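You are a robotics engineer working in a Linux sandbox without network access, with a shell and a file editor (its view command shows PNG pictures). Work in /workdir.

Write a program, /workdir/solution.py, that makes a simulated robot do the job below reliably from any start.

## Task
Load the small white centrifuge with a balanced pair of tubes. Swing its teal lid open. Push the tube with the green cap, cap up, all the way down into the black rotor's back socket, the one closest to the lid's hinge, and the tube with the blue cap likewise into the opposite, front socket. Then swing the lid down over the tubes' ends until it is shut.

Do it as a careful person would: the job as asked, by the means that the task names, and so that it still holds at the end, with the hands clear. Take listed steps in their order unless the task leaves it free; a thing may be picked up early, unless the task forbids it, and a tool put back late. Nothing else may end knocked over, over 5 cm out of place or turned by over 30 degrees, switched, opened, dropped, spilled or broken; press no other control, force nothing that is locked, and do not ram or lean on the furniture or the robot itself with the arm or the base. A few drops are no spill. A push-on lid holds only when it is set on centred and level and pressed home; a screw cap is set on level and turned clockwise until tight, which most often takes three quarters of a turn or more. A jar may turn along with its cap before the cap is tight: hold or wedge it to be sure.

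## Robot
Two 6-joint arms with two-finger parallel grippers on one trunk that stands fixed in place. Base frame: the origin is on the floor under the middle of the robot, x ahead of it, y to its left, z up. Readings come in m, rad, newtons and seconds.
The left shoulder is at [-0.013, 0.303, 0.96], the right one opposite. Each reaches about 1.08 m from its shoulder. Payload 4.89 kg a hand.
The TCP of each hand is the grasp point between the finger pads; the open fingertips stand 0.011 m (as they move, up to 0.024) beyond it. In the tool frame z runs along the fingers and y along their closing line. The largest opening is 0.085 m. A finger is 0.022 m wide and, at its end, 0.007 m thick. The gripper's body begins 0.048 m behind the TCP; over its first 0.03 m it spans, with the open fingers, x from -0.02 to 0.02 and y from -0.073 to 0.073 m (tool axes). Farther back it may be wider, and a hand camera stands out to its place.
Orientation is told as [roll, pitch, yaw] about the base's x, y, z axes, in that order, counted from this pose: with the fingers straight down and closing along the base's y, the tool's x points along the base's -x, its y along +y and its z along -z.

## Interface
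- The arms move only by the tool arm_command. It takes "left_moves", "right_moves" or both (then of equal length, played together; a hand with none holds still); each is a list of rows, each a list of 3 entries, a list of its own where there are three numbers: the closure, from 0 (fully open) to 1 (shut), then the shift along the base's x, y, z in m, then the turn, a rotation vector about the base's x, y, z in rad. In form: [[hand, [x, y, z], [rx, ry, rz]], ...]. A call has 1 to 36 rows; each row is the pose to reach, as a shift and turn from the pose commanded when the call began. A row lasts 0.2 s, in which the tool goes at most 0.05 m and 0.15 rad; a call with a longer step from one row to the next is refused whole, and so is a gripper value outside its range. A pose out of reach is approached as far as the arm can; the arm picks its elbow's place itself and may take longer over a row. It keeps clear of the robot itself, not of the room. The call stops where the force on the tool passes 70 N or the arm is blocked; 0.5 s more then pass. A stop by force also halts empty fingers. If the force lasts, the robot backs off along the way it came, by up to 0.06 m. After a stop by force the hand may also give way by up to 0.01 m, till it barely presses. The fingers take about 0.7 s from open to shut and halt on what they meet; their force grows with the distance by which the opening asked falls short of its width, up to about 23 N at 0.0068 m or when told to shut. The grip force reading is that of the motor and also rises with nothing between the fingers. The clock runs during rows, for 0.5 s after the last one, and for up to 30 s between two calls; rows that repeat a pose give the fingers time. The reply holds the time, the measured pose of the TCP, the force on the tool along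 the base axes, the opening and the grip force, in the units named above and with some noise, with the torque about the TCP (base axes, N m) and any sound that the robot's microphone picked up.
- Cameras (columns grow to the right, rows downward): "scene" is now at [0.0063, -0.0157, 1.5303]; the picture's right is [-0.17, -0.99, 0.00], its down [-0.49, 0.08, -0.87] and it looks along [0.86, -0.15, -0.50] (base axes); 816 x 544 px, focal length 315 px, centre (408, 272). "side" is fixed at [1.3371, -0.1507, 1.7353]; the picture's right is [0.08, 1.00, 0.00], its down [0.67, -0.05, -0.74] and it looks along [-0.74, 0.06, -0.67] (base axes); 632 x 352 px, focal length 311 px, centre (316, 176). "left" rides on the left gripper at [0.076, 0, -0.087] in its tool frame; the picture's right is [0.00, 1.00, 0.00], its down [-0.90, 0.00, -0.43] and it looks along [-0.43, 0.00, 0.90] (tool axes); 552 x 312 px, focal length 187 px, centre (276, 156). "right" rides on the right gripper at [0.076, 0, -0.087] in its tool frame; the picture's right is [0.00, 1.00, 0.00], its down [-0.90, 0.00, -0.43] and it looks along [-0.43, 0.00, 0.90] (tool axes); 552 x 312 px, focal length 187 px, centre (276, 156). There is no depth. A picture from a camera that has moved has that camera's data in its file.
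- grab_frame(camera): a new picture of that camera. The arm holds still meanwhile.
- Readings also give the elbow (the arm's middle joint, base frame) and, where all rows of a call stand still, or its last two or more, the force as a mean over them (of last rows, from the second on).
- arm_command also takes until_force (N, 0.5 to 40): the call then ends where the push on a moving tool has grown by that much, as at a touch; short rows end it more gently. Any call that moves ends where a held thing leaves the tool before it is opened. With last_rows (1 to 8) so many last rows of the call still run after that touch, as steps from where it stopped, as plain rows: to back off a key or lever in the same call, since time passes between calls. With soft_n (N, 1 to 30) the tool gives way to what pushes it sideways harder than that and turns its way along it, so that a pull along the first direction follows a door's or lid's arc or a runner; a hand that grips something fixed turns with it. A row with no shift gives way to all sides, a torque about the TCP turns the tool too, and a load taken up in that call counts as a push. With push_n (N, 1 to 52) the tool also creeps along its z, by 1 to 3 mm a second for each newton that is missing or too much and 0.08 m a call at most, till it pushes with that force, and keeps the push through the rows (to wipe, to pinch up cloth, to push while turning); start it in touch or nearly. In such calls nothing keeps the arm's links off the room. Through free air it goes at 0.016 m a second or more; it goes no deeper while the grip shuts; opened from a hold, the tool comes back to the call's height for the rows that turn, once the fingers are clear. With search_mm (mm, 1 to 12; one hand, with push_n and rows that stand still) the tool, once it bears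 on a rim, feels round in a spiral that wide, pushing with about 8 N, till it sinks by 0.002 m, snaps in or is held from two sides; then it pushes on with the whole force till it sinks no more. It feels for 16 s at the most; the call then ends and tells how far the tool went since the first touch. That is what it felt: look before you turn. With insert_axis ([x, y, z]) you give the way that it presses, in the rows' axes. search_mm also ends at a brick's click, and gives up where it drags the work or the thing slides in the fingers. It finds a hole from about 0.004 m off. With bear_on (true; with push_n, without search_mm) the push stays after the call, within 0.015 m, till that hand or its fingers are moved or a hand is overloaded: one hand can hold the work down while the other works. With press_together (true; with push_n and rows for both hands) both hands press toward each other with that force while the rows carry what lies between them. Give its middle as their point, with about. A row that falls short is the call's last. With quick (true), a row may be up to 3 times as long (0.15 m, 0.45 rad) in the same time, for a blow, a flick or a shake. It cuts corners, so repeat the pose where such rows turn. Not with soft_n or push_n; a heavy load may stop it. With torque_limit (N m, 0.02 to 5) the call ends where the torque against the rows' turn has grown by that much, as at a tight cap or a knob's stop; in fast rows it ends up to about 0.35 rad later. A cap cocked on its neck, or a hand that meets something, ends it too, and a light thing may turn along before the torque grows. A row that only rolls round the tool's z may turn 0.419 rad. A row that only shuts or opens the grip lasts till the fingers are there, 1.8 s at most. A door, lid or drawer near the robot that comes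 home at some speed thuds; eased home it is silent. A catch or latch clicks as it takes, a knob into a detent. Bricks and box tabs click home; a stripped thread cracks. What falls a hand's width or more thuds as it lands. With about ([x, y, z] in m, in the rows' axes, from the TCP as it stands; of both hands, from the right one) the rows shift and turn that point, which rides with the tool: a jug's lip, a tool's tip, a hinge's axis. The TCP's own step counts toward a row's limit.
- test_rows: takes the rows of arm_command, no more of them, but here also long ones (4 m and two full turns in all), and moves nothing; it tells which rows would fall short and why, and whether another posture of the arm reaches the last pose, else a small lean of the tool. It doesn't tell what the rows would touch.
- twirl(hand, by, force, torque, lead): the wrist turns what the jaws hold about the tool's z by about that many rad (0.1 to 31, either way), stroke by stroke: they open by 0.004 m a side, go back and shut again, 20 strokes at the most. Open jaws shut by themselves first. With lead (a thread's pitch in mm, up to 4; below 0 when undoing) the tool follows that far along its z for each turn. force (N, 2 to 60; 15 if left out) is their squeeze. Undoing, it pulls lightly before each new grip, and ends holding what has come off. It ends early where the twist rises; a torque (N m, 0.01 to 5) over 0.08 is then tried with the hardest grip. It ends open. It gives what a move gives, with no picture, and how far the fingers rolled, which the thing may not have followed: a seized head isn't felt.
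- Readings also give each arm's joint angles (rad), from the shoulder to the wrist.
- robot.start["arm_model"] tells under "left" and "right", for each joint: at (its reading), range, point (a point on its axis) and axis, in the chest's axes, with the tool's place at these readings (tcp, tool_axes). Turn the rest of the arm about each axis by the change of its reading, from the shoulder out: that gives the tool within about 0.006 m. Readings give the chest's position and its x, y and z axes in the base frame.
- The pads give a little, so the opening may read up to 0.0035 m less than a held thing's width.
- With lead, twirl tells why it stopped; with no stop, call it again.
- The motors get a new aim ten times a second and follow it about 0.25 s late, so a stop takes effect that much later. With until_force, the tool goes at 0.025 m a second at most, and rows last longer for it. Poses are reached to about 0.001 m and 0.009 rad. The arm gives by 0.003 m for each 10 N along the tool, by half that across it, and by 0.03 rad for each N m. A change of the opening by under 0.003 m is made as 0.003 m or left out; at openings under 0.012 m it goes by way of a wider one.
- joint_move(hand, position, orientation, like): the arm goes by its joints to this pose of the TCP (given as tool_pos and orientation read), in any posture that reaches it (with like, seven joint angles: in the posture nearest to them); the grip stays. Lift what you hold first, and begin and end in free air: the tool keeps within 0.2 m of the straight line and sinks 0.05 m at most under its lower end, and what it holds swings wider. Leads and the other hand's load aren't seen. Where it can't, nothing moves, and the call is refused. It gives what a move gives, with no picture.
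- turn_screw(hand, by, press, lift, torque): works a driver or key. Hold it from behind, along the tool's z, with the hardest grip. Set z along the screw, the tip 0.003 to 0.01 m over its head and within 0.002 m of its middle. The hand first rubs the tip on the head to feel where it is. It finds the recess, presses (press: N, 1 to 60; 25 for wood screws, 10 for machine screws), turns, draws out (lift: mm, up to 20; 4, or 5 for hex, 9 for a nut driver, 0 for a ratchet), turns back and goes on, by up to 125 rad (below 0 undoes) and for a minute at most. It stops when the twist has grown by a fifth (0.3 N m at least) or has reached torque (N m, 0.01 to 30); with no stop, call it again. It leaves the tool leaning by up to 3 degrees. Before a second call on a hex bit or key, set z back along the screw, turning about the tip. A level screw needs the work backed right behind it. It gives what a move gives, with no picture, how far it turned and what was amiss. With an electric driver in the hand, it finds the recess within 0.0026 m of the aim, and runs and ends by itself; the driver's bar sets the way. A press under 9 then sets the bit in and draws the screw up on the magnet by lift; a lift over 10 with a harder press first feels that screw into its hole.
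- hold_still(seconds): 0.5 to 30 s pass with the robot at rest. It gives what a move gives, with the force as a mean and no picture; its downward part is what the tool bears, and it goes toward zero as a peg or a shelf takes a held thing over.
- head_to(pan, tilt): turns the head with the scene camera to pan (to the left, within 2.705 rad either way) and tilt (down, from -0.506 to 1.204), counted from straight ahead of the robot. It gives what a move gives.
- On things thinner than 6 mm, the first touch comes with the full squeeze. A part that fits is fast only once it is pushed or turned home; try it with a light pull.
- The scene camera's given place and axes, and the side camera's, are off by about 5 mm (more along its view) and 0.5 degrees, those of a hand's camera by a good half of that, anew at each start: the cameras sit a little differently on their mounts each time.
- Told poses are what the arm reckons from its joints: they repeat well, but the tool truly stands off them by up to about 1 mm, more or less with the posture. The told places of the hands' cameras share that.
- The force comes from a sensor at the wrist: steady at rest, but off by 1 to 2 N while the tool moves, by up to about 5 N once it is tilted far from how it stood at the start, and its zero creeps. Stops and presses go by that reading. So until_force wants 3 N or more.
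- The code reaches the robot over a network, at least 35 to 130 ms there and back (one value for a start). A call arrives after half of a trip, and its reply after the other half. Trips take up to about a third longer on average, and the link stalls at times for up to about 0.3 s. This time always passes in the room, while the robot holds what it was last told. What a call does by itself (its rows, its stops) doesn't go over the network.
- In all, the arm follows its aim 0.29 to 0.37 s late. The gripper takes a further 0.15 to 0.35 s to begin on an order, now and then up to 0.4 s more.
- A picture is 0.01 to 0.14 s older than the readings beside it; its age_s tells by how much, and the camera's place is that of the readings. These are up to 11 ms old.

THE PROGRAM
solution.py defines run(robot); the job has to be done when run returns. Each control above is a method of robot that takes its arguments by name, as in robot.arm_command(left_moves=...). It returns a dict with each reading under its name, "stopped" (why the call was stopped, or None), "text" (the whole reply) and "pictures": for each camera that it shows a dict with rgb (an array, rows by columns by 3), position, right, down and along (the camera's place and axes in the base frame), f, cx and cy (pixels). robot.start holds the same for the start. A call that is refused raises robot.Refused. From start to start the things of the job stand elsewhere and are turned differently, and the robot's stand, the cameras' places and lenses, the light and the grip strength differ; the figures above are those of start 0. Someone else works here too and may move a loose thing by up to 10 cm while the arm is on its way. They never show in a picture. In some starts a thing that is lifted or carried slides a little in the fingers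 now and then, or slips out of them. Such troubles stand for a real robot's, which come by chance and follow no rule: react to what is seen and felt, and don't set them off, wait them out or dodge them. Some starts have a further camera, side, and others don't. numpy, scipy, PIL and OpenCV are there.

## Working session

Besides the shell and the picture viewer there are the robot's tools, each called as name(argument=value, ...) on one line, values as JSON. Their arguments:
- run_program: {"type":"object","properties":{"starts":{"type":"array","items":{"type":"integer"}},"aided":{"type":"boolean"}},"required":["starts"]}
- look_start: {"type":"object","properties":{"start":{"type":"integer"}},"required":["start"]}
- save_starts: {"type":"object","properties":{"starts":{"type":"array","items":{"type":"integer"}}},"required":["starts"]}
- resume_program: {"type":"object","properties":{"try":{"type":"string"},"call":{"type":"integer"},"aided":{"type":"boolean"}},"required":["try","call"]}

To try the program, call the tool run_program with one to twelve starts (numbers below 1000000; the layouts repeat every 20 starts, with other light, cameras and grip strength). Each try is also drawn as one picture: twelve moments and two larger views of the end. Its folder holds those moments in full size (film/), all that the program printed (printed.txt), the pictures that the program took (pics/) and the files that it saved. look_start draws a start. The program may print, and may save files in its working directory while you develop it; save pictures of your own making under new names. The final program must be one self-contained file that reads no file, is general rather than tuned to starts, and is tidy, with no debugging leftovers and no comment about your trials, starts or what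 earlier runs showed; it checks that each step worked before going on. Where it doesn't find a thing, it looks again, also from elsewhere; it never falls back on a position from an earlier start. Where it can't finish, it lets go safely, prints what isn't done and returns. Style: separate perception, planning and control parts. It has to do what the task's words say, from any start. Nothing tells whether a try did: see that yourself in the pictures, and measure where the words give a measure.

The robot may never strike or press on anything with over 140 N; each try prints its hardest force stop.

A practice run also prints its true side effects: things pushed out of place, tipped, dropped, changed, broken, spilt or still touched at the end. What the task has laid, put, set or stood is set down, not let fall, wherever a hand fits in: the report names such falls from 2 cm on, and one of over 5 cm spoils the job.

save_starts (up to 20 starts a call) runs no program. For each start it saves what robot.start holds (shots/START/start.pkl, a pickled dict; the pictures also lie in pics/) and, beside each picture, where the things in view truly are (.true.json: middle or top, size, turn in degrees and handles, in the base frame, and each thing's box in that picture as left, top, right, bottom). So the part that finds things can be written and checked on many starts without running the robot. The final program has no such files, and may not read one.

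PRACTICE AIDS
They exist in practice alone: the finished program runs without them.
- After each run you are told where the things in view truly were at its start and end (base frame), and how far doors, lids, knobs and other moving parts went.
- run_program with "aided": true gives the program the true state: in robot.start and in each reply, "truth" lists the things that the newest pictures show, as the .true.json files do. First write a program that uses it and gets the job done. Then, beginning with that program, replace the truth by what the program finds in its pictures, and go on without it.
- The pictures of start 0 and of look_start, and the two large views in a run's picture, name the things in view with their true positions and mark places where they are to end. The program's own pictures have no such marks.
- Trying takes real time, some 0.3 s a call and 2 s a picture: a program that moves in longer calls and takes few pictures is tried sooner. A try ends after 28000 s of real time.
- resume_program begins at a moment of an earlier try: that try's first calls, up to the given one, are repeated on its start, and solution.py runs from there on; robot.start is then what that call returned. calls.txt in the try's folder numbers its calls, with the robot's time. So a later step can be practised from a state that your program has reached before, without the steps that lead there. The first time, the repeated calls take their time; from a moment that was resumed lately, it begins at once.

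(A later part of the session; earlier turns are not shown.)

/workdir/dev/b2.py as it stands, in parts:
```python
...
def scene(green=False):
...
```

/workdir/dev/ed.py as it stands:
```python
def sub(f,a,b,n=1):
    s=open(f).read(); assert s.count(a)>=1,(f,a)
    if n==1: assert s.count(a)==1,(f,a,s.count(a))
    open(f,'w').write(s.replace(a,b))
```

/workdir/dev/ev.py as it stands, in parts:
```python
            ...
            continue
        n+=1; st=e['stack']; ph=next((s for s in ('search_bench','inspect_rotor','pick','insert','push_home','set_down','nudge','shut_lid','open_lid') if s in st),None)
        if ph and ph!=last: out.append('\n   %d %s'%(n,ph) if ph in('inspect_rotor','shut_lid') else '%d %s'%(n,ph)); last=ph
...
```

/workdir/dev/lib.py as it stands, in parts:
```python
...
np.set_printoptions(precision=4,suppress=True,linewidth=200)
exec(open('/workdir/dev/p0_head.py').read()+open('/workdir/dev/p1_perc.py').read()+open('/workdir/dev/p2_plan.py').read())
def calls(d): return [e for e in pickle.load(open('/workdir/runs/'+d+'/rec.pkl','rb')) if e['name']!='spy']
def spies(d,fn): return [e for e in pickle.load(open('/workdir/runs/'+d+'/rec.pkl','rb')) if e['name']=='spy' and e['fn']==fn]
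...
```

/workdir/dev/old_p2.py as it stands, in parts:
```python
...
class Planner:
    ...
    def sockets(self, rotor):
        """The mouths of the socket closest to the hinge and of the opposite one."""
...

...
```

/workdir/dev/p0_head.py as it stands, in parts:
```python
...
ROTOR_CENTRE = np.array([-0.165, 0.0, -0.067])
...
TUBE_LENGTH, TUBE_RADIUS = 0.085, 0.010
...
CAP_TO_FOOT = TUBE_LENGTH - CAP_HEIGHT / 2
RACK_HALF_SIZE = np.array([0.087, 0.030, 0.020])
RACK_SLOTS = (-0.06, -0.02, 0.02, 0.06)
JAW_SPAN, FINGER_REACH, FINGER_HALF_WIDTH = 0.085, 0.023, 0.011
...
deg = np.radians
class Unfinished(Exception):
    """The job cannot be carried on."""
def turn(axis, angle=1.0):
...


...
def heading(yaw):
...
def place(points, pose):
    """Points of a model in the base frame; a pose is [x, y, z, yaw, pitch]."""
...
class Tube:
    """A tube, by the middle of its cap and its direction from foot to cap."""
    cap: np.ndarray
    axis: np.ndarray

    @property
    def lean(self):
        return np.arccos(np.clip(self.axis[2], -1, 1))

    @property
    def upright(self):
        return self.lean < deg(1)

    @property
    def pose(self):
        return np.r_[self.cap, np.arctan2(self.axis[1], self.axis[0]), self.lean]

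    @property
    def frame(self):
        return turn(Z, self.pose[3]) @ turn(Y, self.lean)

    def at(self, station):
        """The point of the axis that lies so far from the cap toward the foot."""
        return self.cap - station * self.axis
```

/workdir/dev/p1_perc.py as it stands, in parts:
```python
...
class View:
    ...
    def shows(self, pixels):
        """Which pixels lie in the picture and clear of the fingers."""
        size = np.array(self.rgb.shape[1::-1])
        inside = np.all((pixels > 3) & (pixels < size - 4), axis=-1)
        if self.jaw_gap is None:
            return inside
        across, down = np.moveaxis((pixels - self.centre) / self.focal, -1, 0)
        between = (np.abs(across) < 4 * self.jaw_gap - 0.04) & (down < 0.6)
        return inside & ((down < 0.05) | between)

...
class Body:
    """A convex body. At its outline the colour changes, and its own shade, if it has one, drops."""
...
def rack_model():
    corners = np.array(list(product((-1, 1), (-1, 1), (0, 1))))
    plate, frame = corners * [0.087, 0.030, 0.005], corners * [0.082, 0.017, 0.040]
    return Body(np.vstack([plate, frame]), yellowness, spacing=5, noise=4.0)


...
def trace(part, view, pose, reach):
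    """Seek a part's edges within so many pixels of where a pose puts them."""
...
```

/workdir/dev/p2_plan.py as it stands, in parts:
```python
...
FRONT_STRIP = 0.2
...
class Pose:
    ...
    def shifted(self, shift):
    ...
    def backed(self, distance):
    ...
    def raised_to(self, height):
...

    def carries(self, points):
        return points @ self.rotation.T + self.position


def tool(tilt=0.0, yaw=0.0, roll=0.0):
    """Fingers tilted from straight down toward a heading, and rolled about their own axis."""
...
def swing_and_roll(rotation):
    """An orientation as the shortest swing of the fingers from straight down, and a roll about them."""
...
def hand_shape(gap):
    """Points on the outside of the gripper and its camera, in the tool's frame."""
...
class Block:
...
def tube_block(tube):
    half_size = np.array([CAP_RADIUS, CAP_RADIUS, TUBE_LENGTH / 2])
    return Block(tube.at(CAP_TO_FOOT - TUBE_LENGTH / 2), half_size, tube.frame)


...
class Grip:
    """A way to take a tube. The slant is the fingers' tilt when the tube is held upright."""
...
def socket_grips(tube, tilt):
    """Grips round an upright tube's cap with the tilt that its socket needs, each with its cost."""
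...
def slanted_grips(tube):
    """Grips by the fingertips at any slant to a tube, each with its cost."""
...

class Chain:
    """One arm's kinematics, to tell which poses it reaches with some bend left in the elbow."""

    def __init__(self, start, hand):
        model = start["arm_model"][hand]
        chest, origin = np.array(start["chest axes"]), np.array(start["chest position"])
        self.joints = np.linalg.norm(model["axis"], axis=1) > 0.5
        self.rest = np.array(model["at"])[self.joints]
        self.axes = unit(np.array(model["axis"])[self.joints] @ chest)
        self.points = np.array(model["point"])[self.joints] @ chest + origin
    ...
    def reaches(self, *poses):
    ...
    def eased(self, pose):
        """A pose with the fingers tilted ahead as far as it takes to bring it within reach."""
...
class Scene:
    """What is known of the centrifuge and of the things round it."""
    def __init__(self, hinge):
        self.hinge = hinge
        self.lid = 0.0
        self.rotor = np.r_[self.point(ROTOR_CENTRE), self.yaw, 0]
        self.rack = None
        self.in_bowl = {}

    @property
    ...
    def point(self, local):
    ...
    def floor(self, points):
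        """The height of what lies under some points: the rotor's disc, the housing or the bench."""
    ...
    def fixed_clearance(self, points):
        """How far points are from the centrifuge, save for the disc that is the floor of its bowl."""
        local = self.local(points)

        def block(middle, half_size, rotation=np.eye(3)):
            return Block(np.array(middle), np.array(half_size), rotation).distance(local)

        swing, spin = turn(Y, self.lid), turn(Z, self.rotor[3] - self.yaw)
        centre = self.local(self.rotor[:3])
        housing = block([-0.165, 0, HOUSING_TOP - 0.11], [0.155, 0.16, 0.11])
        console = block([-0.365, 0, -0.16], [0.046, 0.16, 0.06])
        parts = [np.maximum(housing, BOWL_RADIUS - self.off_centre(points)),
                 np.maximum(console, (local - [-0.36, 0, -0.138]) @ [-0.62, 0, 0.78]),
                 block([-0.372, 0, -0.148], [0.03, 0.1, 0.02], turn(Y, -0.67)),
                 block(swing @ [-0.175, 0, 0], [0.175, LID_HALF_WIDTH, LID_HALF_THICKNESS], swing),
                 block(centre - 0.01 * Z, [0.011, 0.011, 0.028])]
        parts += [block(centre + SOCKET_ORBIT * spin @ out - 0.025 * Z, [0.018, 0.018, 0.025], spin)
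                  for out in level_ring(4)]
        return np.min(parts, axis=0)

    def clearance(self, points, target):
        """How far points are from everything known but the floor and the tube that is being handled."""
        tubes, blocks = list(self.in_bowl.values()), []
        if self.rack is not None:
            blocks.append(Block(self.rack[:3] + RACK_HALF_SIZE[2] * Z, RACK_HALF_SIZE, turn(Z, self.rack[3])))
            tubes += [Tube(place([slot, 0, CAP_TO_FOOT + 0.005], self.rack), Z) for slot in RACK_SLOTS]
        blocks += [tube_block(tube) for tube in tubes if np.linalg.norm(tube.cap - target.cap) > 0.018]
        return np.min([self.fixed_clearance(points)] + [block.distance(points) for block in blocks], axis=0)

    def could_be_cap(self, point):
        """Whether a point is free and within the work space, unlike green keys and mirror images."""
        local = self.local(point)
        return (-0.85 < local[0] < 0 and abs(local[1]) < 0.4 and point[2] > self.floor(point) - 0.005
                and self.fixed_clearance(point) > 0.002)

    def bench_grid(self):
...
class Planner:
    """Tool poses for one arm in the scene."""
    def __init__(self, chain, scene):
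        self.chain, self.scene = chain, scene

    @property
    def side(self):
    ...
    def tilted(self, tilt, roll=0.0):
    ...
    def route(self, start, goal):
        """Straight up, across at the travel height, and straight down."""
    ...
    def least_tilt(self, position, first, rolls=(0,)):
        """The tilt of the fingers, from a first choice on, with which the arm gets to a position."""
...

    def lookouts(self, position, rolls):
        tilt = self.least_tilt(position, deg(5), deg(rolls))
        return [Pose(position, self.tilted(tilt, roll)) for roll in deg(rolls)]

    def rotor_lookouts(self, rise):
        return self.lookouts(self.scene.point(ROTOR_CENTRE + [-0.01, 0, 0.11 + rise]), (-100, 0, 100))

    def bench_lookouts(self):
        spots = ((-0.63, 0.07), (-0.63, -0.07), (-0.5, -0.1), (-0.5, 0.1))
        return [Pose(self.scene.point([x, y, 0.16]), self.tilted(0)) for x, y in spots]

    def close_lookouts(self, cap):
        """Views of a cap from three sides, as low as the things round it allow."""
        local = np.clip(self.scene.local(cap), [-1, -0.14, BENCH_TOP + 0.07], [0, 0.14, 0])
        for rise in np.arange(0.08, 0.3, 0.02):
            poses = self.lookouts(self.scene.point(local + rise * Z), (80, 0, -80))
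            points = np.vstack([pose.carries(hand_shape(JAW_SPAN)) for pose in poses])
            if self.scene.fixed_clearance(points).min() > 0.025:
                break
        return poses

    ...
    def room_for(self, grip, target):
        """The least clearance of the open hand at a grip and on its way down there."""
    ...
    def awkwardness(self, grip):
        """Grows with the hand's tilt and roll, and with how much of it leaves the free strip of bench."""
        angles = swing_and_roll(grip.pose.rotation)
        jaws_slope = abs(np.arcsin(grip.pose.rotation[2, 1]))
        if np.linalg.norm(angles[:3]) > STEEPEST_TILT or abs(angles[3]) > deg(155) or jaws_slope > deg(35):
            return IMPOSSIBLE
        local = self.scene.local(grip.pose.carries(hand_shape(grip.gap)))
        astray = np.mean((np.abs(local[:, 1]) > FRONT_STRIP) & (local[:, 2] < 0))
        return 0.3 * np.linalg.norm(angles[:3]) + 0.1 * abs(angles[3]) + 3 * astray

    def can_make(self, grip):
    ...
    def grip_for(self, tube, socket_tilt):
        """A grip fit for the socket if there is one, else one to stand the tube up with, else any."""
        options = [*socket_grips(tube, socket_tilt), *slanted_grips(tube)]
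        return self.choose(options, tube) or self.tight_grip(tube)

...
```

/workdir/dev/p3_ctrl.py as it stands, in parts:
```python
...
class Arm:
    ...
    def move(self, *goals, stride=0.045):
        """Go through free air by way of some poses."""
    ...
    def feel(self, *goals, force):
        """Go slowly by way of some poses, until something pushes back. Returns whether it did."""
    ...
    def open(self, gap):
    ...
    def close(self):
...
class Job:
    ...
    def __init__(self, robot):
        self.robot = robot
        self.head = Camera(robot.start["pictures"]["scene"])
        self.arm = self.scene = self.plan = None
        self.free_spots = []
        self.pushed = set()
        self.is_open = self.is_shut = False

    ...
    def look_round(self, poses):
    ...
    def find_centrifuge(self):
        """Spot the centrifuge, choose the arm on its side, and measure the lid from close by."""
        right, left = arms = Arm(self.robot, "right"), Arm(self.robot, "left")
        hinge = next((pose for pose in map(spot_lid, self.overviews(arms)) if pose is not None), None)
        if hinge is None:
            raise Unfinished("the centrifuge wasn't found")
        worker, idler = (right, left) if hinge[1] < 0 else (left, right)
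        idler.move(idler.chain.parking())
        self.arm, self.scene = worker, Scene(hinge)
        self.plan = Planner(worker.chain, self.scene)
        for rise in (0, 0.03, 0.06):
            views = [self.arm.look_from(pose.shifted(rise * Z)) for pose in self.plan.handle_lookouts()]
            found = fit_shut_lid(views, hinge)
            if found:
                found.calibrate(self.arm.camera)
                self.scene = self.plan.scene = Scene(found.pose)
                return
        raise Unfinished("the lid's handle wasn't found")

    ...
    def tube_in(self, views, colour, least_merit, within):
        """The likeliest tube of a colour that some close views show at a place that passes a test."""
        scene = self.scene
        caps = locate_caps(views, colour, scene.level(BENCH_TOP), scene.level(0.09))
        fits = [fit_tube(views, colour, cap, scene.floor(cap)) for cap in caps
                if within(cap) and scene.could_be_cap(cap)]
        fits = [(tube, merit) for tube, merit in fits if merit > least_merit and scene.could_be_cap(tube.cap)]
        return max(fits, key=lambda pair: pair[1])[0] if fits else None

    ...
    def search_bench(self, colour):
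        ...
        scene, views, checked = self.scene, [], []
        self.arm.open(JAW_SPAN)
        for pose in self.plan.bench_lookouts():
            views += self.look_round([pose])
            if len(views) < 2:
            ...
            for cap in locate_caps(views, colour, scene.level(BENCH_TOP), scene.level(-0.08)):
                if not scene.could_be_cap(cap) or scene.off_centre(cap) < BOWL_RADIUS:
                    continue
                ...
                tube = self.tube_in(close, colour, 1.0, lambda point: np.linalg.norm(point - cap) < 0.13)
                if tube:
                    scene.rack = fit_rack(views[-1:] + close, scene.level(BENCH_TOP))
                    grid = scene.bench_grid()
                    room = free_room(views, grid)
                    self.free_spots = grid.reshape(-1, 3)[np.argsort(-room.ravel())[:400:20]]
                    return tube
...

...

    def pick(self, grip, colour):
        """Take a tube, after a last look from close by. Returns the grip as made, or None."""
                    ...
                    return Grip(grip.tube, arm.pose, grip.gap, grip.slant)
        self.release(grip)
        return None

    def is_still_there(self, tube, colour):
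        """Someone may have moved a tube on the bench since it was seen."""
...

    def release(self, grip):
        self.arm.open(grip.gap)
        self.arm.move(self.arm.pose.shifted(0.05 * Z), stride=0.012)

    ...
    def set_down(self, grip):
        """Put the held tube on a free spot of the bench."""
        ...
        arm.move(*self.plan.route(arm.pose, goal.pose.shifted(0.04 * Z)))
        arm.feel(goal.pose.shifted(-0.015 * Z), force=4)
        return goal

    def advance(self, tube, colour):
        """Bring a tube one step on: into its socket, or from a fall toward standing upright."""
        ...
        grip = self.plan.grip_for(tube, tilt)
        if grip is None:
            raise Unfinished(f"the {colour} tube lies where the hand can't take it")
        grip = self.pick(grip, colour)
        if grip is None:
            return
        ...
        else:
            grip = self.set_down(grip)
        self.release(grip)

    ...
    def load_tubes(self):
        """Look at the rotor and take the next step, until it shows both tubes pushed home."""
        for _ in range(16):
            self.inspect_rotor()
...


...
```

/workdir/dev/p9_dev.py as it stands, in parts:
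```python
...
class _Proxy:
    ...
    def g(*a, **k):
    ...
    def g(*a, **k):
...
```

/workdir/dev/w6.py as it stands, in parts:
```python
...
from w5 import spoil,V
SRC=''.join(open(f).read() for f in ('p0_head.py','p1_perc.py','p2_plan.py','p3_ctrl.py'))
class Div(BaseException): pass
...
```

```bash
cd /workdir/dev && python3 ev.py 027 | grep -v "shut_lid" | sed -e 's/stopped in row \([0-9]*\) ([a-z]* hand): the held thing left.*/SLIP \1/' -e 's/inspect_rotor/I/; s/search_bench/S/' | cut -c1-200 | grep -v "grip:\(15\|18\|20\|22\) [0-9]* pick [0-9]* insert [0-9]* push_home"
```

```text
/027_start63 8 open_lid lid:88.7 
   34 I 41 S g[ 0.343 -0.14   0.822](1.9) grip:22 52 pick 58 insert 
   59 I 66 S g[ 0.406 -0.277  0.75 ][-0.9  -0.44  0.  ](1.7) grip:-135 77 pick 83 set_down 
   87 I 95 S g[ 0.49  -0.051  0.75 ][-0.43  0.9   0.  ](1.6) grip:-55 106 pick 112 set_down 
   175 I g[ 0.942 -0.101  0.928](1.7) b[ 0.82  -0.1    0.926](1.7) 
/027_start64 8 open_lid lid:89.3 
   34 I 41 S g[ 0.469 -0.241  0.822](1.9) grip:18 52 pick 58 insert 
   59 I 66 S g[ 0.563 -0.201  0.75 ][ 1.    0.05 -0.  ](1.6) grip:90 77 pick 83 set_down 
   87 I 94 S g[0.567 0.005 0.75 ][0.58 0.81 0.  ](1.6) grip:90 105 pick 111 set_down 
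   115 I 122 S g[ 0.401 -0.022  0.75 ][0.51 0.86 0.  ](1.6) grip:55 133 pick 139 set_down 
   143 I 150 S g[ 0.549 -0.024  0.817](1.7) g[ 0.634 -0.074  0.822][-0.43  0.46  0.78](0.7) grip:18 163 pick 169 insert !!169 SLIP 11
   170 I 177 S g[ 0.486 -0.009  0.75 ][-0.96  0.29 -0.  ](1.8) grip:-55 188 pick 194 set_down 
   198 I 206 S g[ 0.386 -0.055  0.817](1.7) g[ 0.385 -0.055  0.817](1.7) grip:18 217 pick 223 insert !!223 SLIP 11
   224 I 231 S g[ 0.331 -0.101  0.749][-0.57 -0.82  0.  ](1.6) grip:-55 242 pick 
   249 I 256 S g[ 0.331 -0.101  0.75 ][-0.56 -0.83  0.  ](1.6) grip:-55 267 pick 
   274 I 281 S g[ 0.331 -0.101  0.75 ][-0.55 -0.83  0.  ](1.6) grip:-55 292 pick 
   299 I 306 S g[ 0.331 -0.101  0.75 ][-0.56 -0.83  0.  ](1.6) grip:-55 317 pick 
   324 I 331 S g[ 0.331 -0.101  0.75 ][-0.55 -0.83  0.  ](1.6) grip:-55 342 pick 
   349 I 356 S g[ 0.331 -0.101  0.75 ][-0.56 -0.83  0.  ](1.6) grip:-55 367 pick 
   374 I 381 S g[ 0.331 -0.101  0.75 ][-0.56 -0.83 -0.  ](1.6) grip:-55 392 pick 
   399 I 406 S g[ 0.331 -0.101  0.75 ][-0.56 -0.83  0.  ](1.6) grip:-55 417 pick 
   424 I 431 S g[ 0.331 -0.101  0.75 ][-0.56 -0.83  0.  ](1.6) grip:-55 442 pick
/027_start66 8 open_lid lid:88.6 
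   34 I 41 S g[ 0.364 -0.189  0.823](1.9) grip:18 52 pick 58 insert 
   59 I 66 S g[ 0.615 -0.426  0.752][-0.62 -0.78  0.  ](1.6) grip:-55 81 pick 
   86 I 93 S g[ 0.615 -0.426  0.751][-0.62 -0.79  0.  ](1.6) grip:-55 108 pick 
   113 I 120 S g[ 0.615 -0.426  0.751][-0.62 -0.78  0.  ](1.6) grip:-55 135 pick 
   140 I 147 S g[ 0.615 -0.426  0.751][-0.61 -0.79  0.  ](1.6) grip:-55 162 pick 
   167 I 174 S g[ 0.615 -0.426  0.751][-0.62 -0.78  0.  ](1.6) grip:-55 189 pick 
   194 I 201 S g[ 0.616 -0.426  0.751][-0.62 -0.79  0.  ](1.6) grip:-55 216 pick 
   221 I 228 S g[ 0.615 -0.426  0.75 ][-0.63 -0.78  0.  ](1.6) grip:-55 243 pick 
   248 I 255 S g[ 0.615 -0.426  0.751][-0.62 -0.78  0.  ](1.6) grip:-55 270 pick 
   275 I 282 S g[ 0.615 -0.426  0.751][-0.64 -0.77  0.  ](1.7) grip:-55 297 pick 
   302 I 309 S g[ 0.615 -0.426  0.751][-0.62 -0.78  0.  ](1.6) grip:-55 324 pick 
   329 I 336 S g[ 0.616 -0.426  0.751][-0.62 -0.78  0.  ](1.7) grip:-55 351 pick 
   356 I 363 S g[ 0.616 -0.426  0.751][-0.62 -0.78  0.  ](1.6) grip:-55 378 pick 
   383 I 390 S g[ 0.616 -0.425  0.752][-0.62 -0.79  0.  ](1.6) grip:-55 405 pick 
   410 I 417 S g[ 0.615 -0.426  0.751][-0.62 -0.79  0.  ](1.6) grip:-55 432 pick 
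   437 I 444 S g[ 0.616 -0.426  0.751][-0.62 -0.78  0.  ](1.6) grip:-55 459 pick
/027_start67 8 open_lid lid:88.7 
   63 I g[ 0.943 -0.149  0.927](1.7) 70 S b[ 0.534 -0.07   0.822](1.9) grip:15 81 pick 87 insert 
   117 I g[ 0.943 -0.149  0.927](1.7) b[ 0.819 -0.148  0.927](1.6) 
/027_start73 8 open_lid lid:88.8 
   63 I g[ 0.943 -0.15   0.929](1.7) 70 S b[ 0.547 -0.071  0.825](1.9) grip:15 83 pick 89 insert 
   90 I g[ 0.943 -0.15   0.929](1.7) 97 S 
   106 I g[ 0.943 -0.151  0.93 ](1.7) 113 S 
   122 I g[ 0.943 -0.15   0.93 ](1.7) 129 S 
   138 I g[ 0.943 -0.151  0.93 ](1.7) 145 S 
   154 I g[ 0.943 -0.151  0.93 ](1.7) 161 S 
   170 I g[ 0.943 -0.15   0.929](1.7) 177 S 
   186 I g[ 0.943 -0.15   0.93 ](1.7) 193 S 
   202 I g[ 0.943 -0.151  0.93 ](1.7) 209 S 
   218 I g[ 0.943 -0.151  0.929](1.7) 225 S 
   234 I g[ 0.943 -0.151  0.929](1.7) 241 S 
   250 I g[ 0.943 -0.15   0.929](1.7) 257 S 
   266 I g[ 0.943 -0.15   0.93 ](1.7) 273 S 
   282 I g[ 0.943 -0.151  0.929](1.7) 289 S 
   298 I g[ 0.943 -0.151  0.929](1.7) 305 S
/027_start74 8 open_lid lid:88.6 
   34 I 41 S g[ 0.346 -0.19   0.823](1.9) grip:18 52 pick 58 insert 
   59 I 66 S g[ 0.463 -0.076  0.751][-0.4   0.92  0.  ](1.6) grip:-55 77 pick 83 set_down 
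   146 I g[ 0.942 -0.15   0.927](1.6) b[ 0.819 -0.149  0.927](1.6) 
/027_start76 8 open_lid lid:88.7 
   34 I 41 S g[ 0.565 -0.191  0.824](1.9) grip:18 52 pick 58 insert 
   59 I 66 S g[ 0.621 -0.067  0.752][-0.12  0.99 -0.  ](1.7) grip:None
/027_start77 8 open_lid lid:87.7 
   63 I g[0.942 0.15  0.928](1.7) 70 S b[0.47  0.15  0.823](1.8) grip:15 81 pick 87 insert 
   88 I g[0.942 0.15  0.928](1.7) 95 S b[0.527 0.204 0.75 ][-0.93  0.37  0.  ](1.8) grip:-90 106 pick 112 set_down 
   116 I g[0.942 0.15  0.928](1.7) 124 S b[0.4   0.227 0.751][-0.49 -0.87  0.  ](1.7) grip:-55 135 pick 141 set_down 
   175 I g[0.942 0.151 0.928](1.7) b[0.818 0.151 0.928](1.6) 
/027_start80 8 open_lid lid:82.5 
   33 I 40 S g[ 0.593 -0.189  0.823](1.9) grip:30 51 pick 57 insert 67 push_home 
   70 I g[ 0.99  -0.148  0.928](1.6) 77 S b[ 0.593 -0.07   0.824](1.9) grip:15 88 pick 94 insert 
   95 I g[ 0.99  -0.148  0.928](1.7) 102 S b[ 0.637 -0.172  0.75 ][ 0.07 -1.    0.  ](1.5) grip:None
/027_start81 8 open_lid lid:85.5 
   34 I 41 S g[ 0.47  -0.049  0.824](1.9) grip:28 52 pick 58 insert 
   59 I 66 S g[ 0.616 -0.121  0.752][0.81 0.59 0.  ](1.5) grip:90 77 pick 83 set_down 
   87 I 95 S g[ 0.414 -0.192  0.752][ 0.47 -0.88  0.  ](1.5) grip:55 106 pick 112 set_down 
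   116 I 123 S g[ 0.53  -0.164  0.819](1.7) grip:28 134 pick 140 insert 142 push_home 
   174 I g[ 0.941 -0.049  0.929](1.6) 181 S 
   190 I g[ 0.941 -0.049  0.929](1.6) 197 S 
   206 I g[ 0.941 -0.049  0.929](1.6) 213 S 
   222 I g[ 0.941 -0.049  0.929](1.6) 229 S 
   238 I g[ 0.941 -0.049  0.929](1.6) 245 S 
   254 I g[ 0.941 -0.049  0.929](1.6) b[ 0.818 -0.048  0.928](1.6) grip:15 261 pick 266 push_home 
   269 I g[ 0.941 -0.05   0.929](1.7) b[ 0.817 -0.046  0.929](1.6) 
```

```bash
cd /workdir/dev && python3 rv.py /tmp/m.png 3 0.95 - 027_start81:176,178,180 027_start73:101,103,105 027_start64:241,245,246 027_start66:80,84 2>&1 | tail -1; python3 rs.py ../runs/027_start64 241 249 | cut -c1-190; python3 rs.py ../runs/027_start66 80 86 | cut -c1-190
```

```text
IndexError: list index out of range
241   look right load_tubes/search_bench/look_round/look_from
      spy fit_tube ['green'] cap [ 0.3312 -0.1005  0.7494] axis [-0.57 -0.82  0.  ] 1.602 dt 0.3
      spy fit_rack [] [ 0.4661 -0.1822  0.7387  1.5412  0.    ] dt 0.1
      spy grip_for [] at [ 0.3293 -0.1032  0.7656] z [ 0.33  0.47 -0.82] x [-0.46 -0.67 -0.57] gap 0.042 slant -55 dt 0.1
242 553 load_tubes/advance/pick/open/drive_jaws r 2 [ 0.3322 -0.1005  0.8899] F [-0.1 -0.3  0.4] w 0.0416  
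243 557 load_tubes/advance/pick/move r 17 [ 0.324  -0.1103  0.8797] F [-0.9 -1.   1.1] w 0.0416  
244 559 load_tubes/advance/pick/feel r 15 [ 0.3242 -0.1103  0.8508] F [-0.5 -1.   1.7] w 0.0416  
245   look right load_tubes/advance/pick/is_still_there
      spy refit_tube ['green'] cap [ 0.3318 -0.0985  0.7494] axis [-0.61 -0.79  0.  ] 0.976 dt 0.0
246 560 load_tubes/advance/pick/feel r 19 [ 0.3242 -0.1103  0.8509] F [-0.7 -0.5  2. ] w 0.0416  
247 562 load_tubes/advance/pick/release/open/drive_jaws r 2 [ 0.3242 -0.1103  0.8509] F [-0.5 -0.7  1.9] w 0.0416  
248 563 load_tubes/advance/pick/release/move r 6 [ 0.3244 -0.1102  0.9006] F [-0.7 -1.1  0.6] w 0.0416  
249 565 load_tubes/inspect_rotor/open/drive_jaws r 2 [ 0.3244 -0.1102  0.9006] F [-0.7 -1.1  0.7] w 0.0851  
80   look right load_tubes/search_bench/look_round/look_from
      spy fit_tube ['green'] cap [ 0.6153 -0.4257  0.7518] axis [-0.62 -0.78  0.  ] 1.582 dt 0.3
      spy fit_rack [] [ 0.3646 -0.1285  0.7407  1.5683 -0.    ] dt 0.1
      spy grip_for [] at [ 0.6132 -0.4283  0.7679] z [ 0.36  0.45 -0.82] x [-0.51 -0.64 -0.57] gap 0.042 slant -55 dt 0.1
81 165 load_tubes/advance/pick/open/drive_jaws r 2 [ 0.6125 -0.2895  0.891 ] F [-0.5  0.6 -0.3] w 0.0423  
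82 170 load_tubes/advance/pick/move r 20 [ 0.6072 -0.4347  0.8817] F [-2.5  1.  -0.4] w 0.0420  
83 172 load_tubes/advance/pick/feel r 15 [ 0.6071 -0.4355  0.8462] F [-3.9  0.   0. ] w 0.0420 stopped in row 10 (right hand): the force on the tool change 
84 174 load_tubes/advance/pick/release/open/drive_jaws r 2 [ 0.6077 -0.4352  0.8469] F [-2.4 -0.9  0.7] w 0.0423  
85 176 load_tubes/advance/pick/release/move r 6 [ 0.6076 -0.4348  0.8964] F [-2.1  0.4 -1. ] w 0.0423  
86 178 load_tubes/inspect_rotor/open/drive_jaws r 2 [ 0.6076 -0.4348  0.8964] F [-2.1  0.7 -0.8] w 0.0849  
```

View /tmp/m.png

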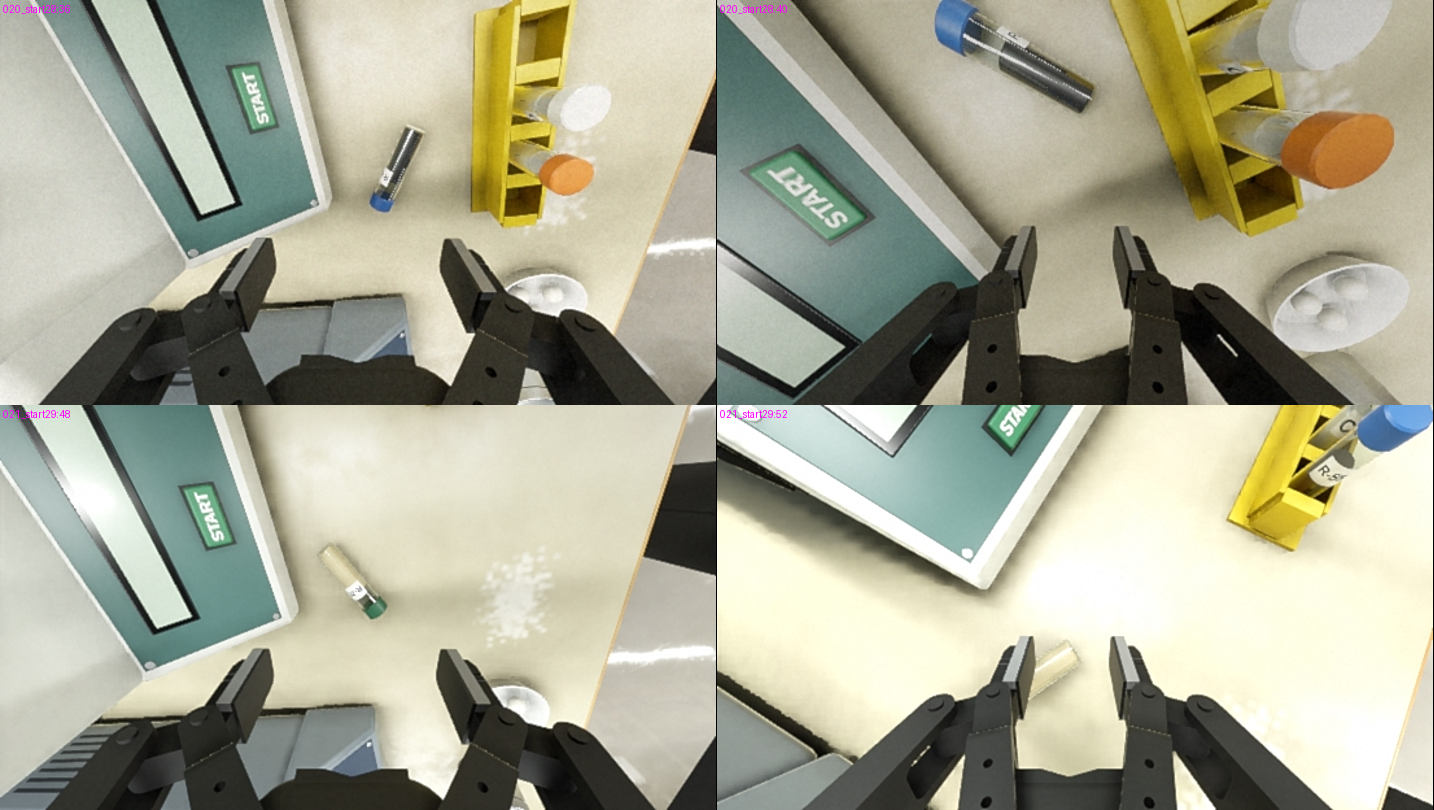

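```bash
cd /workdir/dev && python3 rv.py /tmp/m2.png 3 0.9 - 027_start81:176,178,180 027_start73:99,101,103 027_start64:245 027_start66:80 027_start76:76; python3 - <<'E'
from lib import *
r=calls('027_start64')
for n in (244,246): print([l for l in r[n]['reply']['text'].split('\n') if not l.startswith(('left','right_f','right_g','chest','head'))])
E
```

```text
['clock: 559.3', 'right_tool_pos: [0.3242, -0.1103, 0.8508]', 'right_orientation: [-0.005, -0.611, 0.97]', 'right_joint angles: [0.293, 0.124, 0.0, 2.777, 3.403, 1.208, -0.581]', 'right_elbow: [0.1081, -0.3977, 1.3819]', "right hand out of reach, approached as far as the arm can: row 7 (row 7: the arm would meet the robot's body; short by 0.004 m and 0.0 rad)", "right joints allow a turn about the tool's z of: [3.491, -2.443]"]
['clock: 560.3', 'right_tool_pos: [0.3242, -0.1103, 0.8509]', 'right_orientation: [-0.005, -0.611, 0.97]', 'right_joint angles: [0.293, 0.124, 0.0, 2.777, 3.403, 1.208, -0.581]', 'right_elbow: [0.1081, -0.3977, 1.3819]', "right hand out of reach, approached as far as the arm can: row 1 (row 1: the arm would meet the robot's body; short by 0.005 m and 0.0 rad)", "right joints allow a turn about the tool's z of: [3.491, -2.443]"]
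```

View /tmp/m2.png

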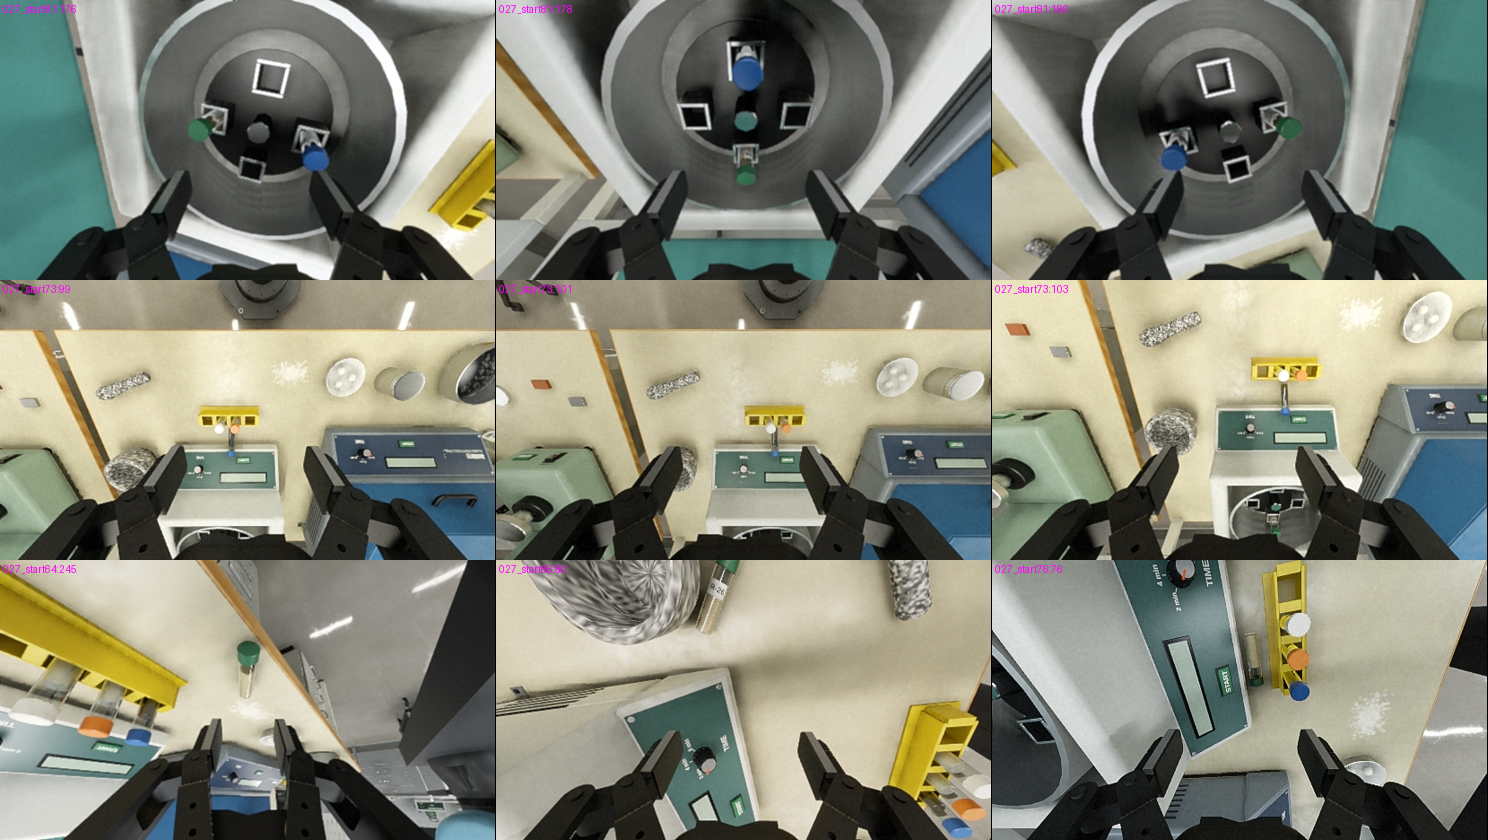

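```bash
cd /workdir/dev && for f in p0_head p1_perc p2_plan p3_ctrl; do cp $f.py old3_$f.py; done; cat > /tmp/e.py <<'E'
from ed import sub
f='p0_head.py'
sub(f,"RACK_HALF_SIZE = np.array([0.087, 0.030, 0.020])\n","RACK_HALF_SIZES = np.array([[0.087, 0.030, 0.0025], [0.082, 0.017, 0.020]])\n")
sub(f,'''    def at(self, station):
''','''    @property
    def middle(self):
        return self.at(CAP_TO_FOOT - TUBE_LENGTH / 2)

    def at(self, station):
''')
f='p1_perc.py'
sub(f,"((down < 0.05) | between)","((down < 0.06 + 0.6 * self.jaw_gap) | between)")
sub(f,'''    corners = np.array(list(product((-1, 1), (-1, 1), (0, 1))))
    plate, frame = corners * [0.087, 0.030, 0.005], corners * [0.082, 0.017, 0.040]
    return Body(np.vstack([plate, frame]), yellowness, spacing=5, noise=4.0)
''','''    corners = np.array(list(product((-1, 1), (-1, 1), (0, 2))))
    return Body(np.vstack([corners * half for half in RACK_HALF_SIZES]), yellowness, spacing=5, noise=4.0)
''')
f='p2_plan.py'
sub(f,"Block(tube.at(CAP_TO_FOOT - TUBE_LENGTH / 2), half_size","Block(tube.middle, half_size")
sub(f,'''        self.rack = None
''','''        self.rack = None
        self.vacated = []
''')
sub(f,'''                 block([-0.372, 0, -0.148], [0.03, 0.1, 0.02], turn(Y, -0.67)),
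''','''                 block([-0.368, -0.07, -0.132], [0.016, 0.016, 0.012], slope),
                 block([-0.381, 0.06, -0.156], [0.012, 0.022, 0.008], slope),
''')
sub(f,"(local - [-0.36, 0, -0.138]) @ [-0.62, 0, 0.78]),","(local - [-0.36, 0, -0.138]) @ slope[:, 2]),")
sub(f,"        swing, spin = turn(Y, self.lid), turn(Z, self.rotor[3] - self.yaw)\n","        swing, slope, spin = turn(Y, self.lid), turn(Y, -0.67), turn(Z, self.rotor[3] - self.yaw)\n")
sub(f,'''        """How far points are from the centrifuge, save for the disc that is the floor of its bowl."""
''','''        """How far points are from the housing, the console, its dial and key, the lid, hub and sockets."""
''')
sub(f,'''            blocks.append(Block(self.rack[:3] + RACK_HALF_SIZE[2] * Z, RACK_HALF_SIZE, turn(Z, self.rack[3])))
            tubes += [Tube(place([slot, 0, CAP_TO_FOOT + 0.005], self.rack), Z) for slot in RACK_SLOTS]
''','''            blocks += [Block(self.rack[:3] + half * Z, half, turn(Z, self.rack[3])) for half in RACK_HALF_SIZES]
            caps = place([[slot, 0, CAP_TO_FOOT + 0.005] for slot in RACK_SLOTS], self.rack)
            tubes += [Tube(cap, Z) for cap in caps
                      if all(np.linalg.norm(cap - gone) > 0.018 for gone in self.vacated)]
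''')
sub(f,'''    def could_be_cap(self, point):
        """Whether a point is free and within the work space, unlike green keys and mirror images."""
        local = self.local(point)
        return (-0.85 < local[0] < 0 and abs(local[1]) < 0.4 and point[2] > self.floor(point) - 0.005
                and self.fixed_clearance(point) > 0.002)
''','''    def could_be_cap(self, point, doubt=0.0):
        """Whether a point is free and within the work space, unlike green keys and mirror images."""
        local = self.local(point)
        return (-0.85 < local[0] < 0 and abs(local[1]) < 0.45 and point[2] > self.floor(point) - 0.005
                and self.fixed_clearance(point) > 0.002 - doubt)
''')
sub(f,'''        self.chain, self.scene = chain, scene
''','''        self.chain, self.scene = chain, scene
        self.failed_grips = []
''')
sub(f,'''    def carries(self, points):
''','''    def is_near(self, other, distance, angle):
        return (np.linalg.norm(self.position - other.position) < distance
                and np.trace(self.rotation @ other.rotation.T) > 1 + 2 * np.cos(angle))

    def carries(self, points):
''')
sub(f,'''        """Grows with the hand's tilt and roll, and with how much of it leaves the free strip of bench."""
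''','''        """Grows with the hand's tilt and roll, its straying from the free bench, and like failures."""
''')
sub(f,'''        return 0.3 * np.linalg.norm(angles[:3]) + 0.1 * abs(angles[3]) + 3 * astray
''','''        failures = sum(grip.pose.is_near(failed.pose, 0.025, deg(28)) for failed in self.failed_grips)
        return 0.3 * np.linalg.norm(angles[:3]) + 0.1 * abs(angles[3]) + 3 * astray + 3 * failures
''')
s=open(f).read()
a=s.index("    def lookouts(self, position, rolls):"); b=s.index("    def close_lookouts(self, cap):")
s=s[:a]+'''    def lookouts(self, position, rolls):
        """Poses over a position. The hand stands off it, so that its fingertips hide less."""
        tilt = self.least_tilt(position + 0.015 * X, deg(5), deg(rolls))
        rotations = [self.tilted(tilt, roll) for roll in deg(rolls)]
        return [Pose(position - 0.02 * rotation[:, 0], rotation) for rotation in rotations]

    def rotor_lookouts(self, attempt):
        rise, roll = ((0.11, 100), (0.14, 70), (0.17, 115))[attempt % 3]
        return self.lookouts(self.scene.point(ROTOR_CENTRE + [-0.025, 0, rise]), (-roll, 0, roll))

    def bench_lookouts(self, attempt):
        rise, roll = ((0.16, 0), (0.1, 60), (0.12, -60))[attempt % 3]
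        spots = ((-0.63, 0.07), (-0.63, -0.07), (-0.5, -0.1), (-0.5, 0.1))
        return [Pose(self.scene.point([x, y, rise]), self.tilted(0, deg(roll))) for x, y in spots]

'''+s[b:]
s=s.replace('''        options = [*socket_grips(tube, socket_tilt), *slanted_grips(tube)]
''','''        if len(self.failed_grips) >= 3 and tube.lies:
            return None
        options = [*socket_grips(tube, socket_tilt), *slanted_grips(tube)]
''')
s=s.rstrip('\n')+'''

    # ---- nudges, for a lying tube that no grip suits

    def openness(self, tube, shift):
        """How much room an upright open hand would have round a tube after a shift."""
        pose = Pose(tube.middle + shift, tool(0, tube.pose[3])).backed(0.016)
        room = self.scene.clearance(pose.carries(hand_shape(0.03))[hand_shape(0.03)[:, 0] < 0.04], tube).min()
        astray = max(abs(self.scene.local(pose.position)[1]) + 0.05 - FRONT_STRIP, 0)
        return min(room, 0.02) - 0.2 * astray - 0.03 * np.linalg.norm(shift)

    def nudge_for(self, tube):
        """The pose of the shut hand and its stroke that bring a tube most into the open; or None."""
        shares = np.linspace(0, 1, 7)[:, None, None]
        spine = tube.at(np.linspace(0.003, CAP_TO_FOOT - TUBE_RADIUS, 6)[:, None])
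        for pose, stroke, shift in sorted(nudges(tube), key=lambda nudge: -self.openness(tube, nudge[2])):
            hand = pose.carries(hand_shape(0))
            way = np.vstack([*(hand + shares * stroke), *(hand + shares * 0.1 * Z)])
            if (self.scene.clearance(spine + shares * shift, tube).min() > TUBE_RADIUS - 0.004
                    and self.scene.clearance(way, tube).min() > 0.001
                    and self.chain.reaches(pose, pose.shifted(stroke))):
                return pose, stroke
        return None


'''
s=s.replace('''class Chain:
''','''def nudges(tube):
    """Ways to shove a lying tube by an end, or to roll it by its back: pose, stroke and the tube's shift."""
    for sign, aside, side in product((1, -1), (0, 0.004, -0.004), (1, -1)):
        along, across = (heading(tube.pose[3] + angle) for angle in (0, np.pi / 2))
        middle, yaw = tube.middle + aside * across, tube.pose[3] + np.pi / 2
        yield (Pose(middle + 0.006 * Z, tool(0, yaw, np.pi * (side < 0))).backed(FINGER_REACH),
               0.028 * sign * across, 0.014 * sign * across)
        behind = middle - sign * (TUBE_LENGTH / 2 + 0.013) * along - 0.002 * Z
        for lean, distance in product(deg([0, 12, -12]), (0.02, 0.04, 0.07, 0.1, 0.13)):
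            yield (Pose(behind, tool(lean, yaw, np.pi * (side < 0))).backed(FINGER_REACH),
                   (distance + 0.006) * sign * along, distance * sign * along)


class Chain:
''')
open(f,'w').write(s)
sub('p0_head.py','''    @property
    def pose(self):
''','''    @property
    def lies(self):
        return abs(self.lean - np.pi / 2) < deg(15)

    @property
    def pose(self):
''')
f='p3_ctrl.py'
sub(f,'''        self.pushed = set()
''','''        self.fruitless_looks = 0
        self.pushed = set()
''')
sub(f,'''        for rise in (0, 0.03, 0.06):
            views = self.look_round(self.plan.rotor_lookouts(rise))
''','''        for attempt in range(3):
            views = self.look_round(self.plan.rotor_lookouts(self.fruitless_looks + attempt))
''')
sub(f,"self.plan.bench_lookouts():","self.plan.bench_lookouts(self.fruitless_looks):")
sub(f,"if not scene.could_be_cap(cap) or scene","if not scene.could_be_cap(cap, doubt=0.008) or scene")
sub(f,"if within(cap) and scene.could_be_cap(cap)]","if within(cap) and scene.could_be_cap(cap, doubt=0.003)]")
s=open(f).read()
a=s.index("    def pick(self, grip, colour):"); b=s.index("    def is_still_there(")
s=s[:a]+'''    def hover(self, pose, tube):
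        """Bring the hand over a pose, just above anything that may stand round a tube."""
        over = self.arm.chain.eased(pose.raised_to(self.scene.floor(tube.cap) + 0.14))
        self.arm.move(*self.plan.route(self.arm.pose, over))

    def pick(self, grip, colour):
        """Take a tube, after a last look from close by. Returns the grip as made, or None."""
        arm = self.arm
        arm.open(grip.gap)
        self.hover(grip.approach, grip.tube)
        if not arm.feel(grip.approach, force=6):
            if not self.is_still_there(grip.tube, colour):
                return None
            arm.feel(grip.pose, force=5 if grip.tube.upright else 10)
        if np.linalg.norm(arm.pose.position - grip.pose.position) < 0.007:
            arm.close()
            arm.holds_tube = abs(arm.gap - 0.02) < 0.005
        if not arm.holds_tube:
            self.plan.failed_grips.append(grip)
            self.release(grip.gap)
            return None
        self.plan.failed_grips.clear()
        self.scene.vacated.append(grip.tube.cap)
        return Grip(grip.tube, arm.pose, grip.gap, grip.slant)

    def nudge(self, tube, colour):
        """Shove or roll a tube out of a tight place with the shut fingertips."""
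        arm = self.arm
        nudge = self.plan.nudge_for(tube) if tube.lies else None
        if nudge is None:
            raise Unfinished(f"the {colour} tube lies where the hand can't take it")
        start, stroke = nudge
        arm.close()
        self.hover(start, tube)
        arm.feel(start, force=4)
        if arm.pose.position[2] < start.position[2] + 0.008:
            arm.feel(arm.pose.shifted(stroke - 0.001 * Z), force=8)
        arm.move(arm.pose.shifted(0.05 * Z), stride=0.012)
        self.plan.failed_grips.clear()

'''+s[b:]
s=s.replace('''    def release(self, grip):
        self.arm.open(grip.gap)
''','''    def release(self, gap):
        self.arm.open(gap)
''').replace("self.release(grip)\n","self.release(grip.gap)\n")
s=s.replace('''        if grip is None:
            raise Unfinished(f"the {colour} tube lies where the hand can't take it")
        grip = self.pick''','''        if grip is None:
            self.nudge(tube, colour)
            return
        grip = self.pick''')
s=s.replace("            grip = self.set_down(grip)\n","            self.set_down(grip)\n").replace('''        arm.feel(goal.pose.shifted(-0.015 * Z), force=4)
        return goal
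''','''        arm.feel(goal.pose.shifted(-0.015 * Z), force=4)
''')
s=s.replace("for _ in range(16):","for _ in range(24):")
s=s.replace('''            if tube:
                with suppress(Slipped):
                    self.advance(tube, colour)
        raise Unfinished("a tube wasn't found, or doesn't stay in its socket")
''','''            self.fruitless_looks = 0 if tube else self.fruitless_looks + 1
            if self.fruitless_looks == 6:
                raise Unfinished(f"the {colour} tube wasn't found")
            if tube:
                with suppress(Slipped):
                    self.advance(tube, colour)
        raise Unfinished("a tube can't be brought into its socket")
''')
open(f,'w').write(s)
E
PYTHONPATH=. python3 /tmp/e.py; awk 'length>110{print FILENAME":"FNR": "$0}' p[0-3]_*.py
cat > b8.py <<'E'
from lib import *
import time
for d,n in (('027_start76',-1),('027_start80',-1),('027_start66',1),('027_start64',-1)):
    rec=calls(d); sc=Scene(spies(d,'fit_shut_lid')[-1]['out']['pose']); sc.lid=deg(85); sc.rack=spies(d,'fit_rack')[n]['out']
    T=[Tube(**s['out'][0]) for s in spies(d,'fit_tube') if s['out'][1]>1.2]; t=[x for x in T if x.lies][n if n<0 else 0]
    sc.vacated=[x.cap for x in T if x.upright and x.cap[2]<0.85]
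    pl=Planner(Chain(rec[0]['reply'],'right'),sc); print(d,t.cap,t.axis)
    for k in range(5):
        t0=time.time(); g=pl.grip_for(t,deg(18))
        if g: print('  grip %.0f room %.4f'%(np.degrees(g.slant),pl.room_for(g,t)),g.pose.position,np.degrees(swing_and_roll(g.pose.rotation)).round(),'%.1fs'%(time.time()-t0)); pl.failed_grips.append(g); continue
        t0=time.time(); r=pl.nudge_for(t); print('  nudge',r and (r[0].position,np.degrees(swing_and_roll(r[0].rotation)).round(),r[1]),'%.1fs'%(time.time()-t0))
        if not r: break
        pl.failed_grips.clear(); L=np.linalg.norm(r[1]); t=Tube(t.cap+r[1]*(0.5 if abs(L-0.028)<1e-4 else (L-0.006)/L),t.axis)
E
python3 b8.py
```

```text
p2_plan.py:287:             blocks += [Block(self.rack[:3] + half * Z, half, turn(Z, self.rack[3])) for half in RACK_HALF_SIZES]
027_start76 [ 0.6211 -0.0666  0.7524] [-0.1169  0.9931 -0.    ]
  grip 74 room -0.0056 [ 0.6122 -0.0645  0.7729] [-14. -19.   0. -94.] 6.8s
  grip -74 room -0.0059 [ 0.6125 -0.0645  0.7722] [-14. -19.   0.  86.] 7.1s
  nudge None 0.2s
027_start80 [ 0.6368 -0.1721  0.7499] [ 0.072  -0.9974  0.    ]
  grip 84 room 0.0020 [ 0.6413 -0.1708  0.7736] [ 5.  7.  0. 86.] 6.5s
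  grip -82 room 0.0024 [ 0.6416 -0.171   0.775 ] [  8.   7.   0. -94.] 6.5s
  grip 114 room -0.0029 [ 0.6372 -0.095   0.7686] [-25.  11.   0.  83.] 6.5s
  nudge (array([ 0.6382, -0.1921,  0.7709]), array([ 0.,  0.,  0., -4.]), array([-0.0098,  0.1356, -0.    ])) 0.1s
  grip -90 room 0.0092 [ 0.6249 -0.0076  0.7639] [ -0.   0.   0. -94.] 0.3s
027_start66 [ 0.6153 -0.4257  0.7518] [-0.6236 -0.7818  0.    ]
  grip -55 room 0.0885 [ 0.6132 -0.4283  0.7679] [ 27. -22.   0. -51.] 0.1s
  grip 55 room 0.0885 [ 0.6132 -0.4283  0.7679] [ 27. -22.   0. 129.] 0.1s
  grip -90 room 0.0201 [ 0.6577 -0.3725  0.7658] [ -0.   0.   0. -51.] 0.3s
  nudge (array([ 0.6028, -0.4413,  0.7728]), array([ 0.,  0.,  0., 39.]), array([ 0.0162,  0.0203, -0.    ])) 0.1s
  grip -55 room 0.0701 [ 0.6257 -0.4126  0.7679] [ 27. -22.   0. -51.] 0.2s
027_start64 [ 0.331  -0.1007  0.7501] [-0.5581 -0.8298  0.    ]
  grip -55 room 0.0743 [ 0.3291 -0.1034  0.7663] [ 29. -20.   0. -56.] 0.1s
  grip 55 room 0.0743 [ 0.3291 -0.1034  0.7663] [ 29. -20.   0. 124.] 0.1s
  grip -90 room 0.0451 [ 0.3505 -0.0716  0.7641] [  0.   0.   0. -56.] 0.1s
  nudge (array([ 0.3508, -0.0712,  0.7791]), array([ 0.,  0.,  0., 34.]), array([ 0.0232, -0.0156,  0.    ])) 0.1s
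  grip -55 room 0.0625 [ 0.3408 -0.1112  0.7663] [ 29. -20.   0. -56.] 0.1s
```

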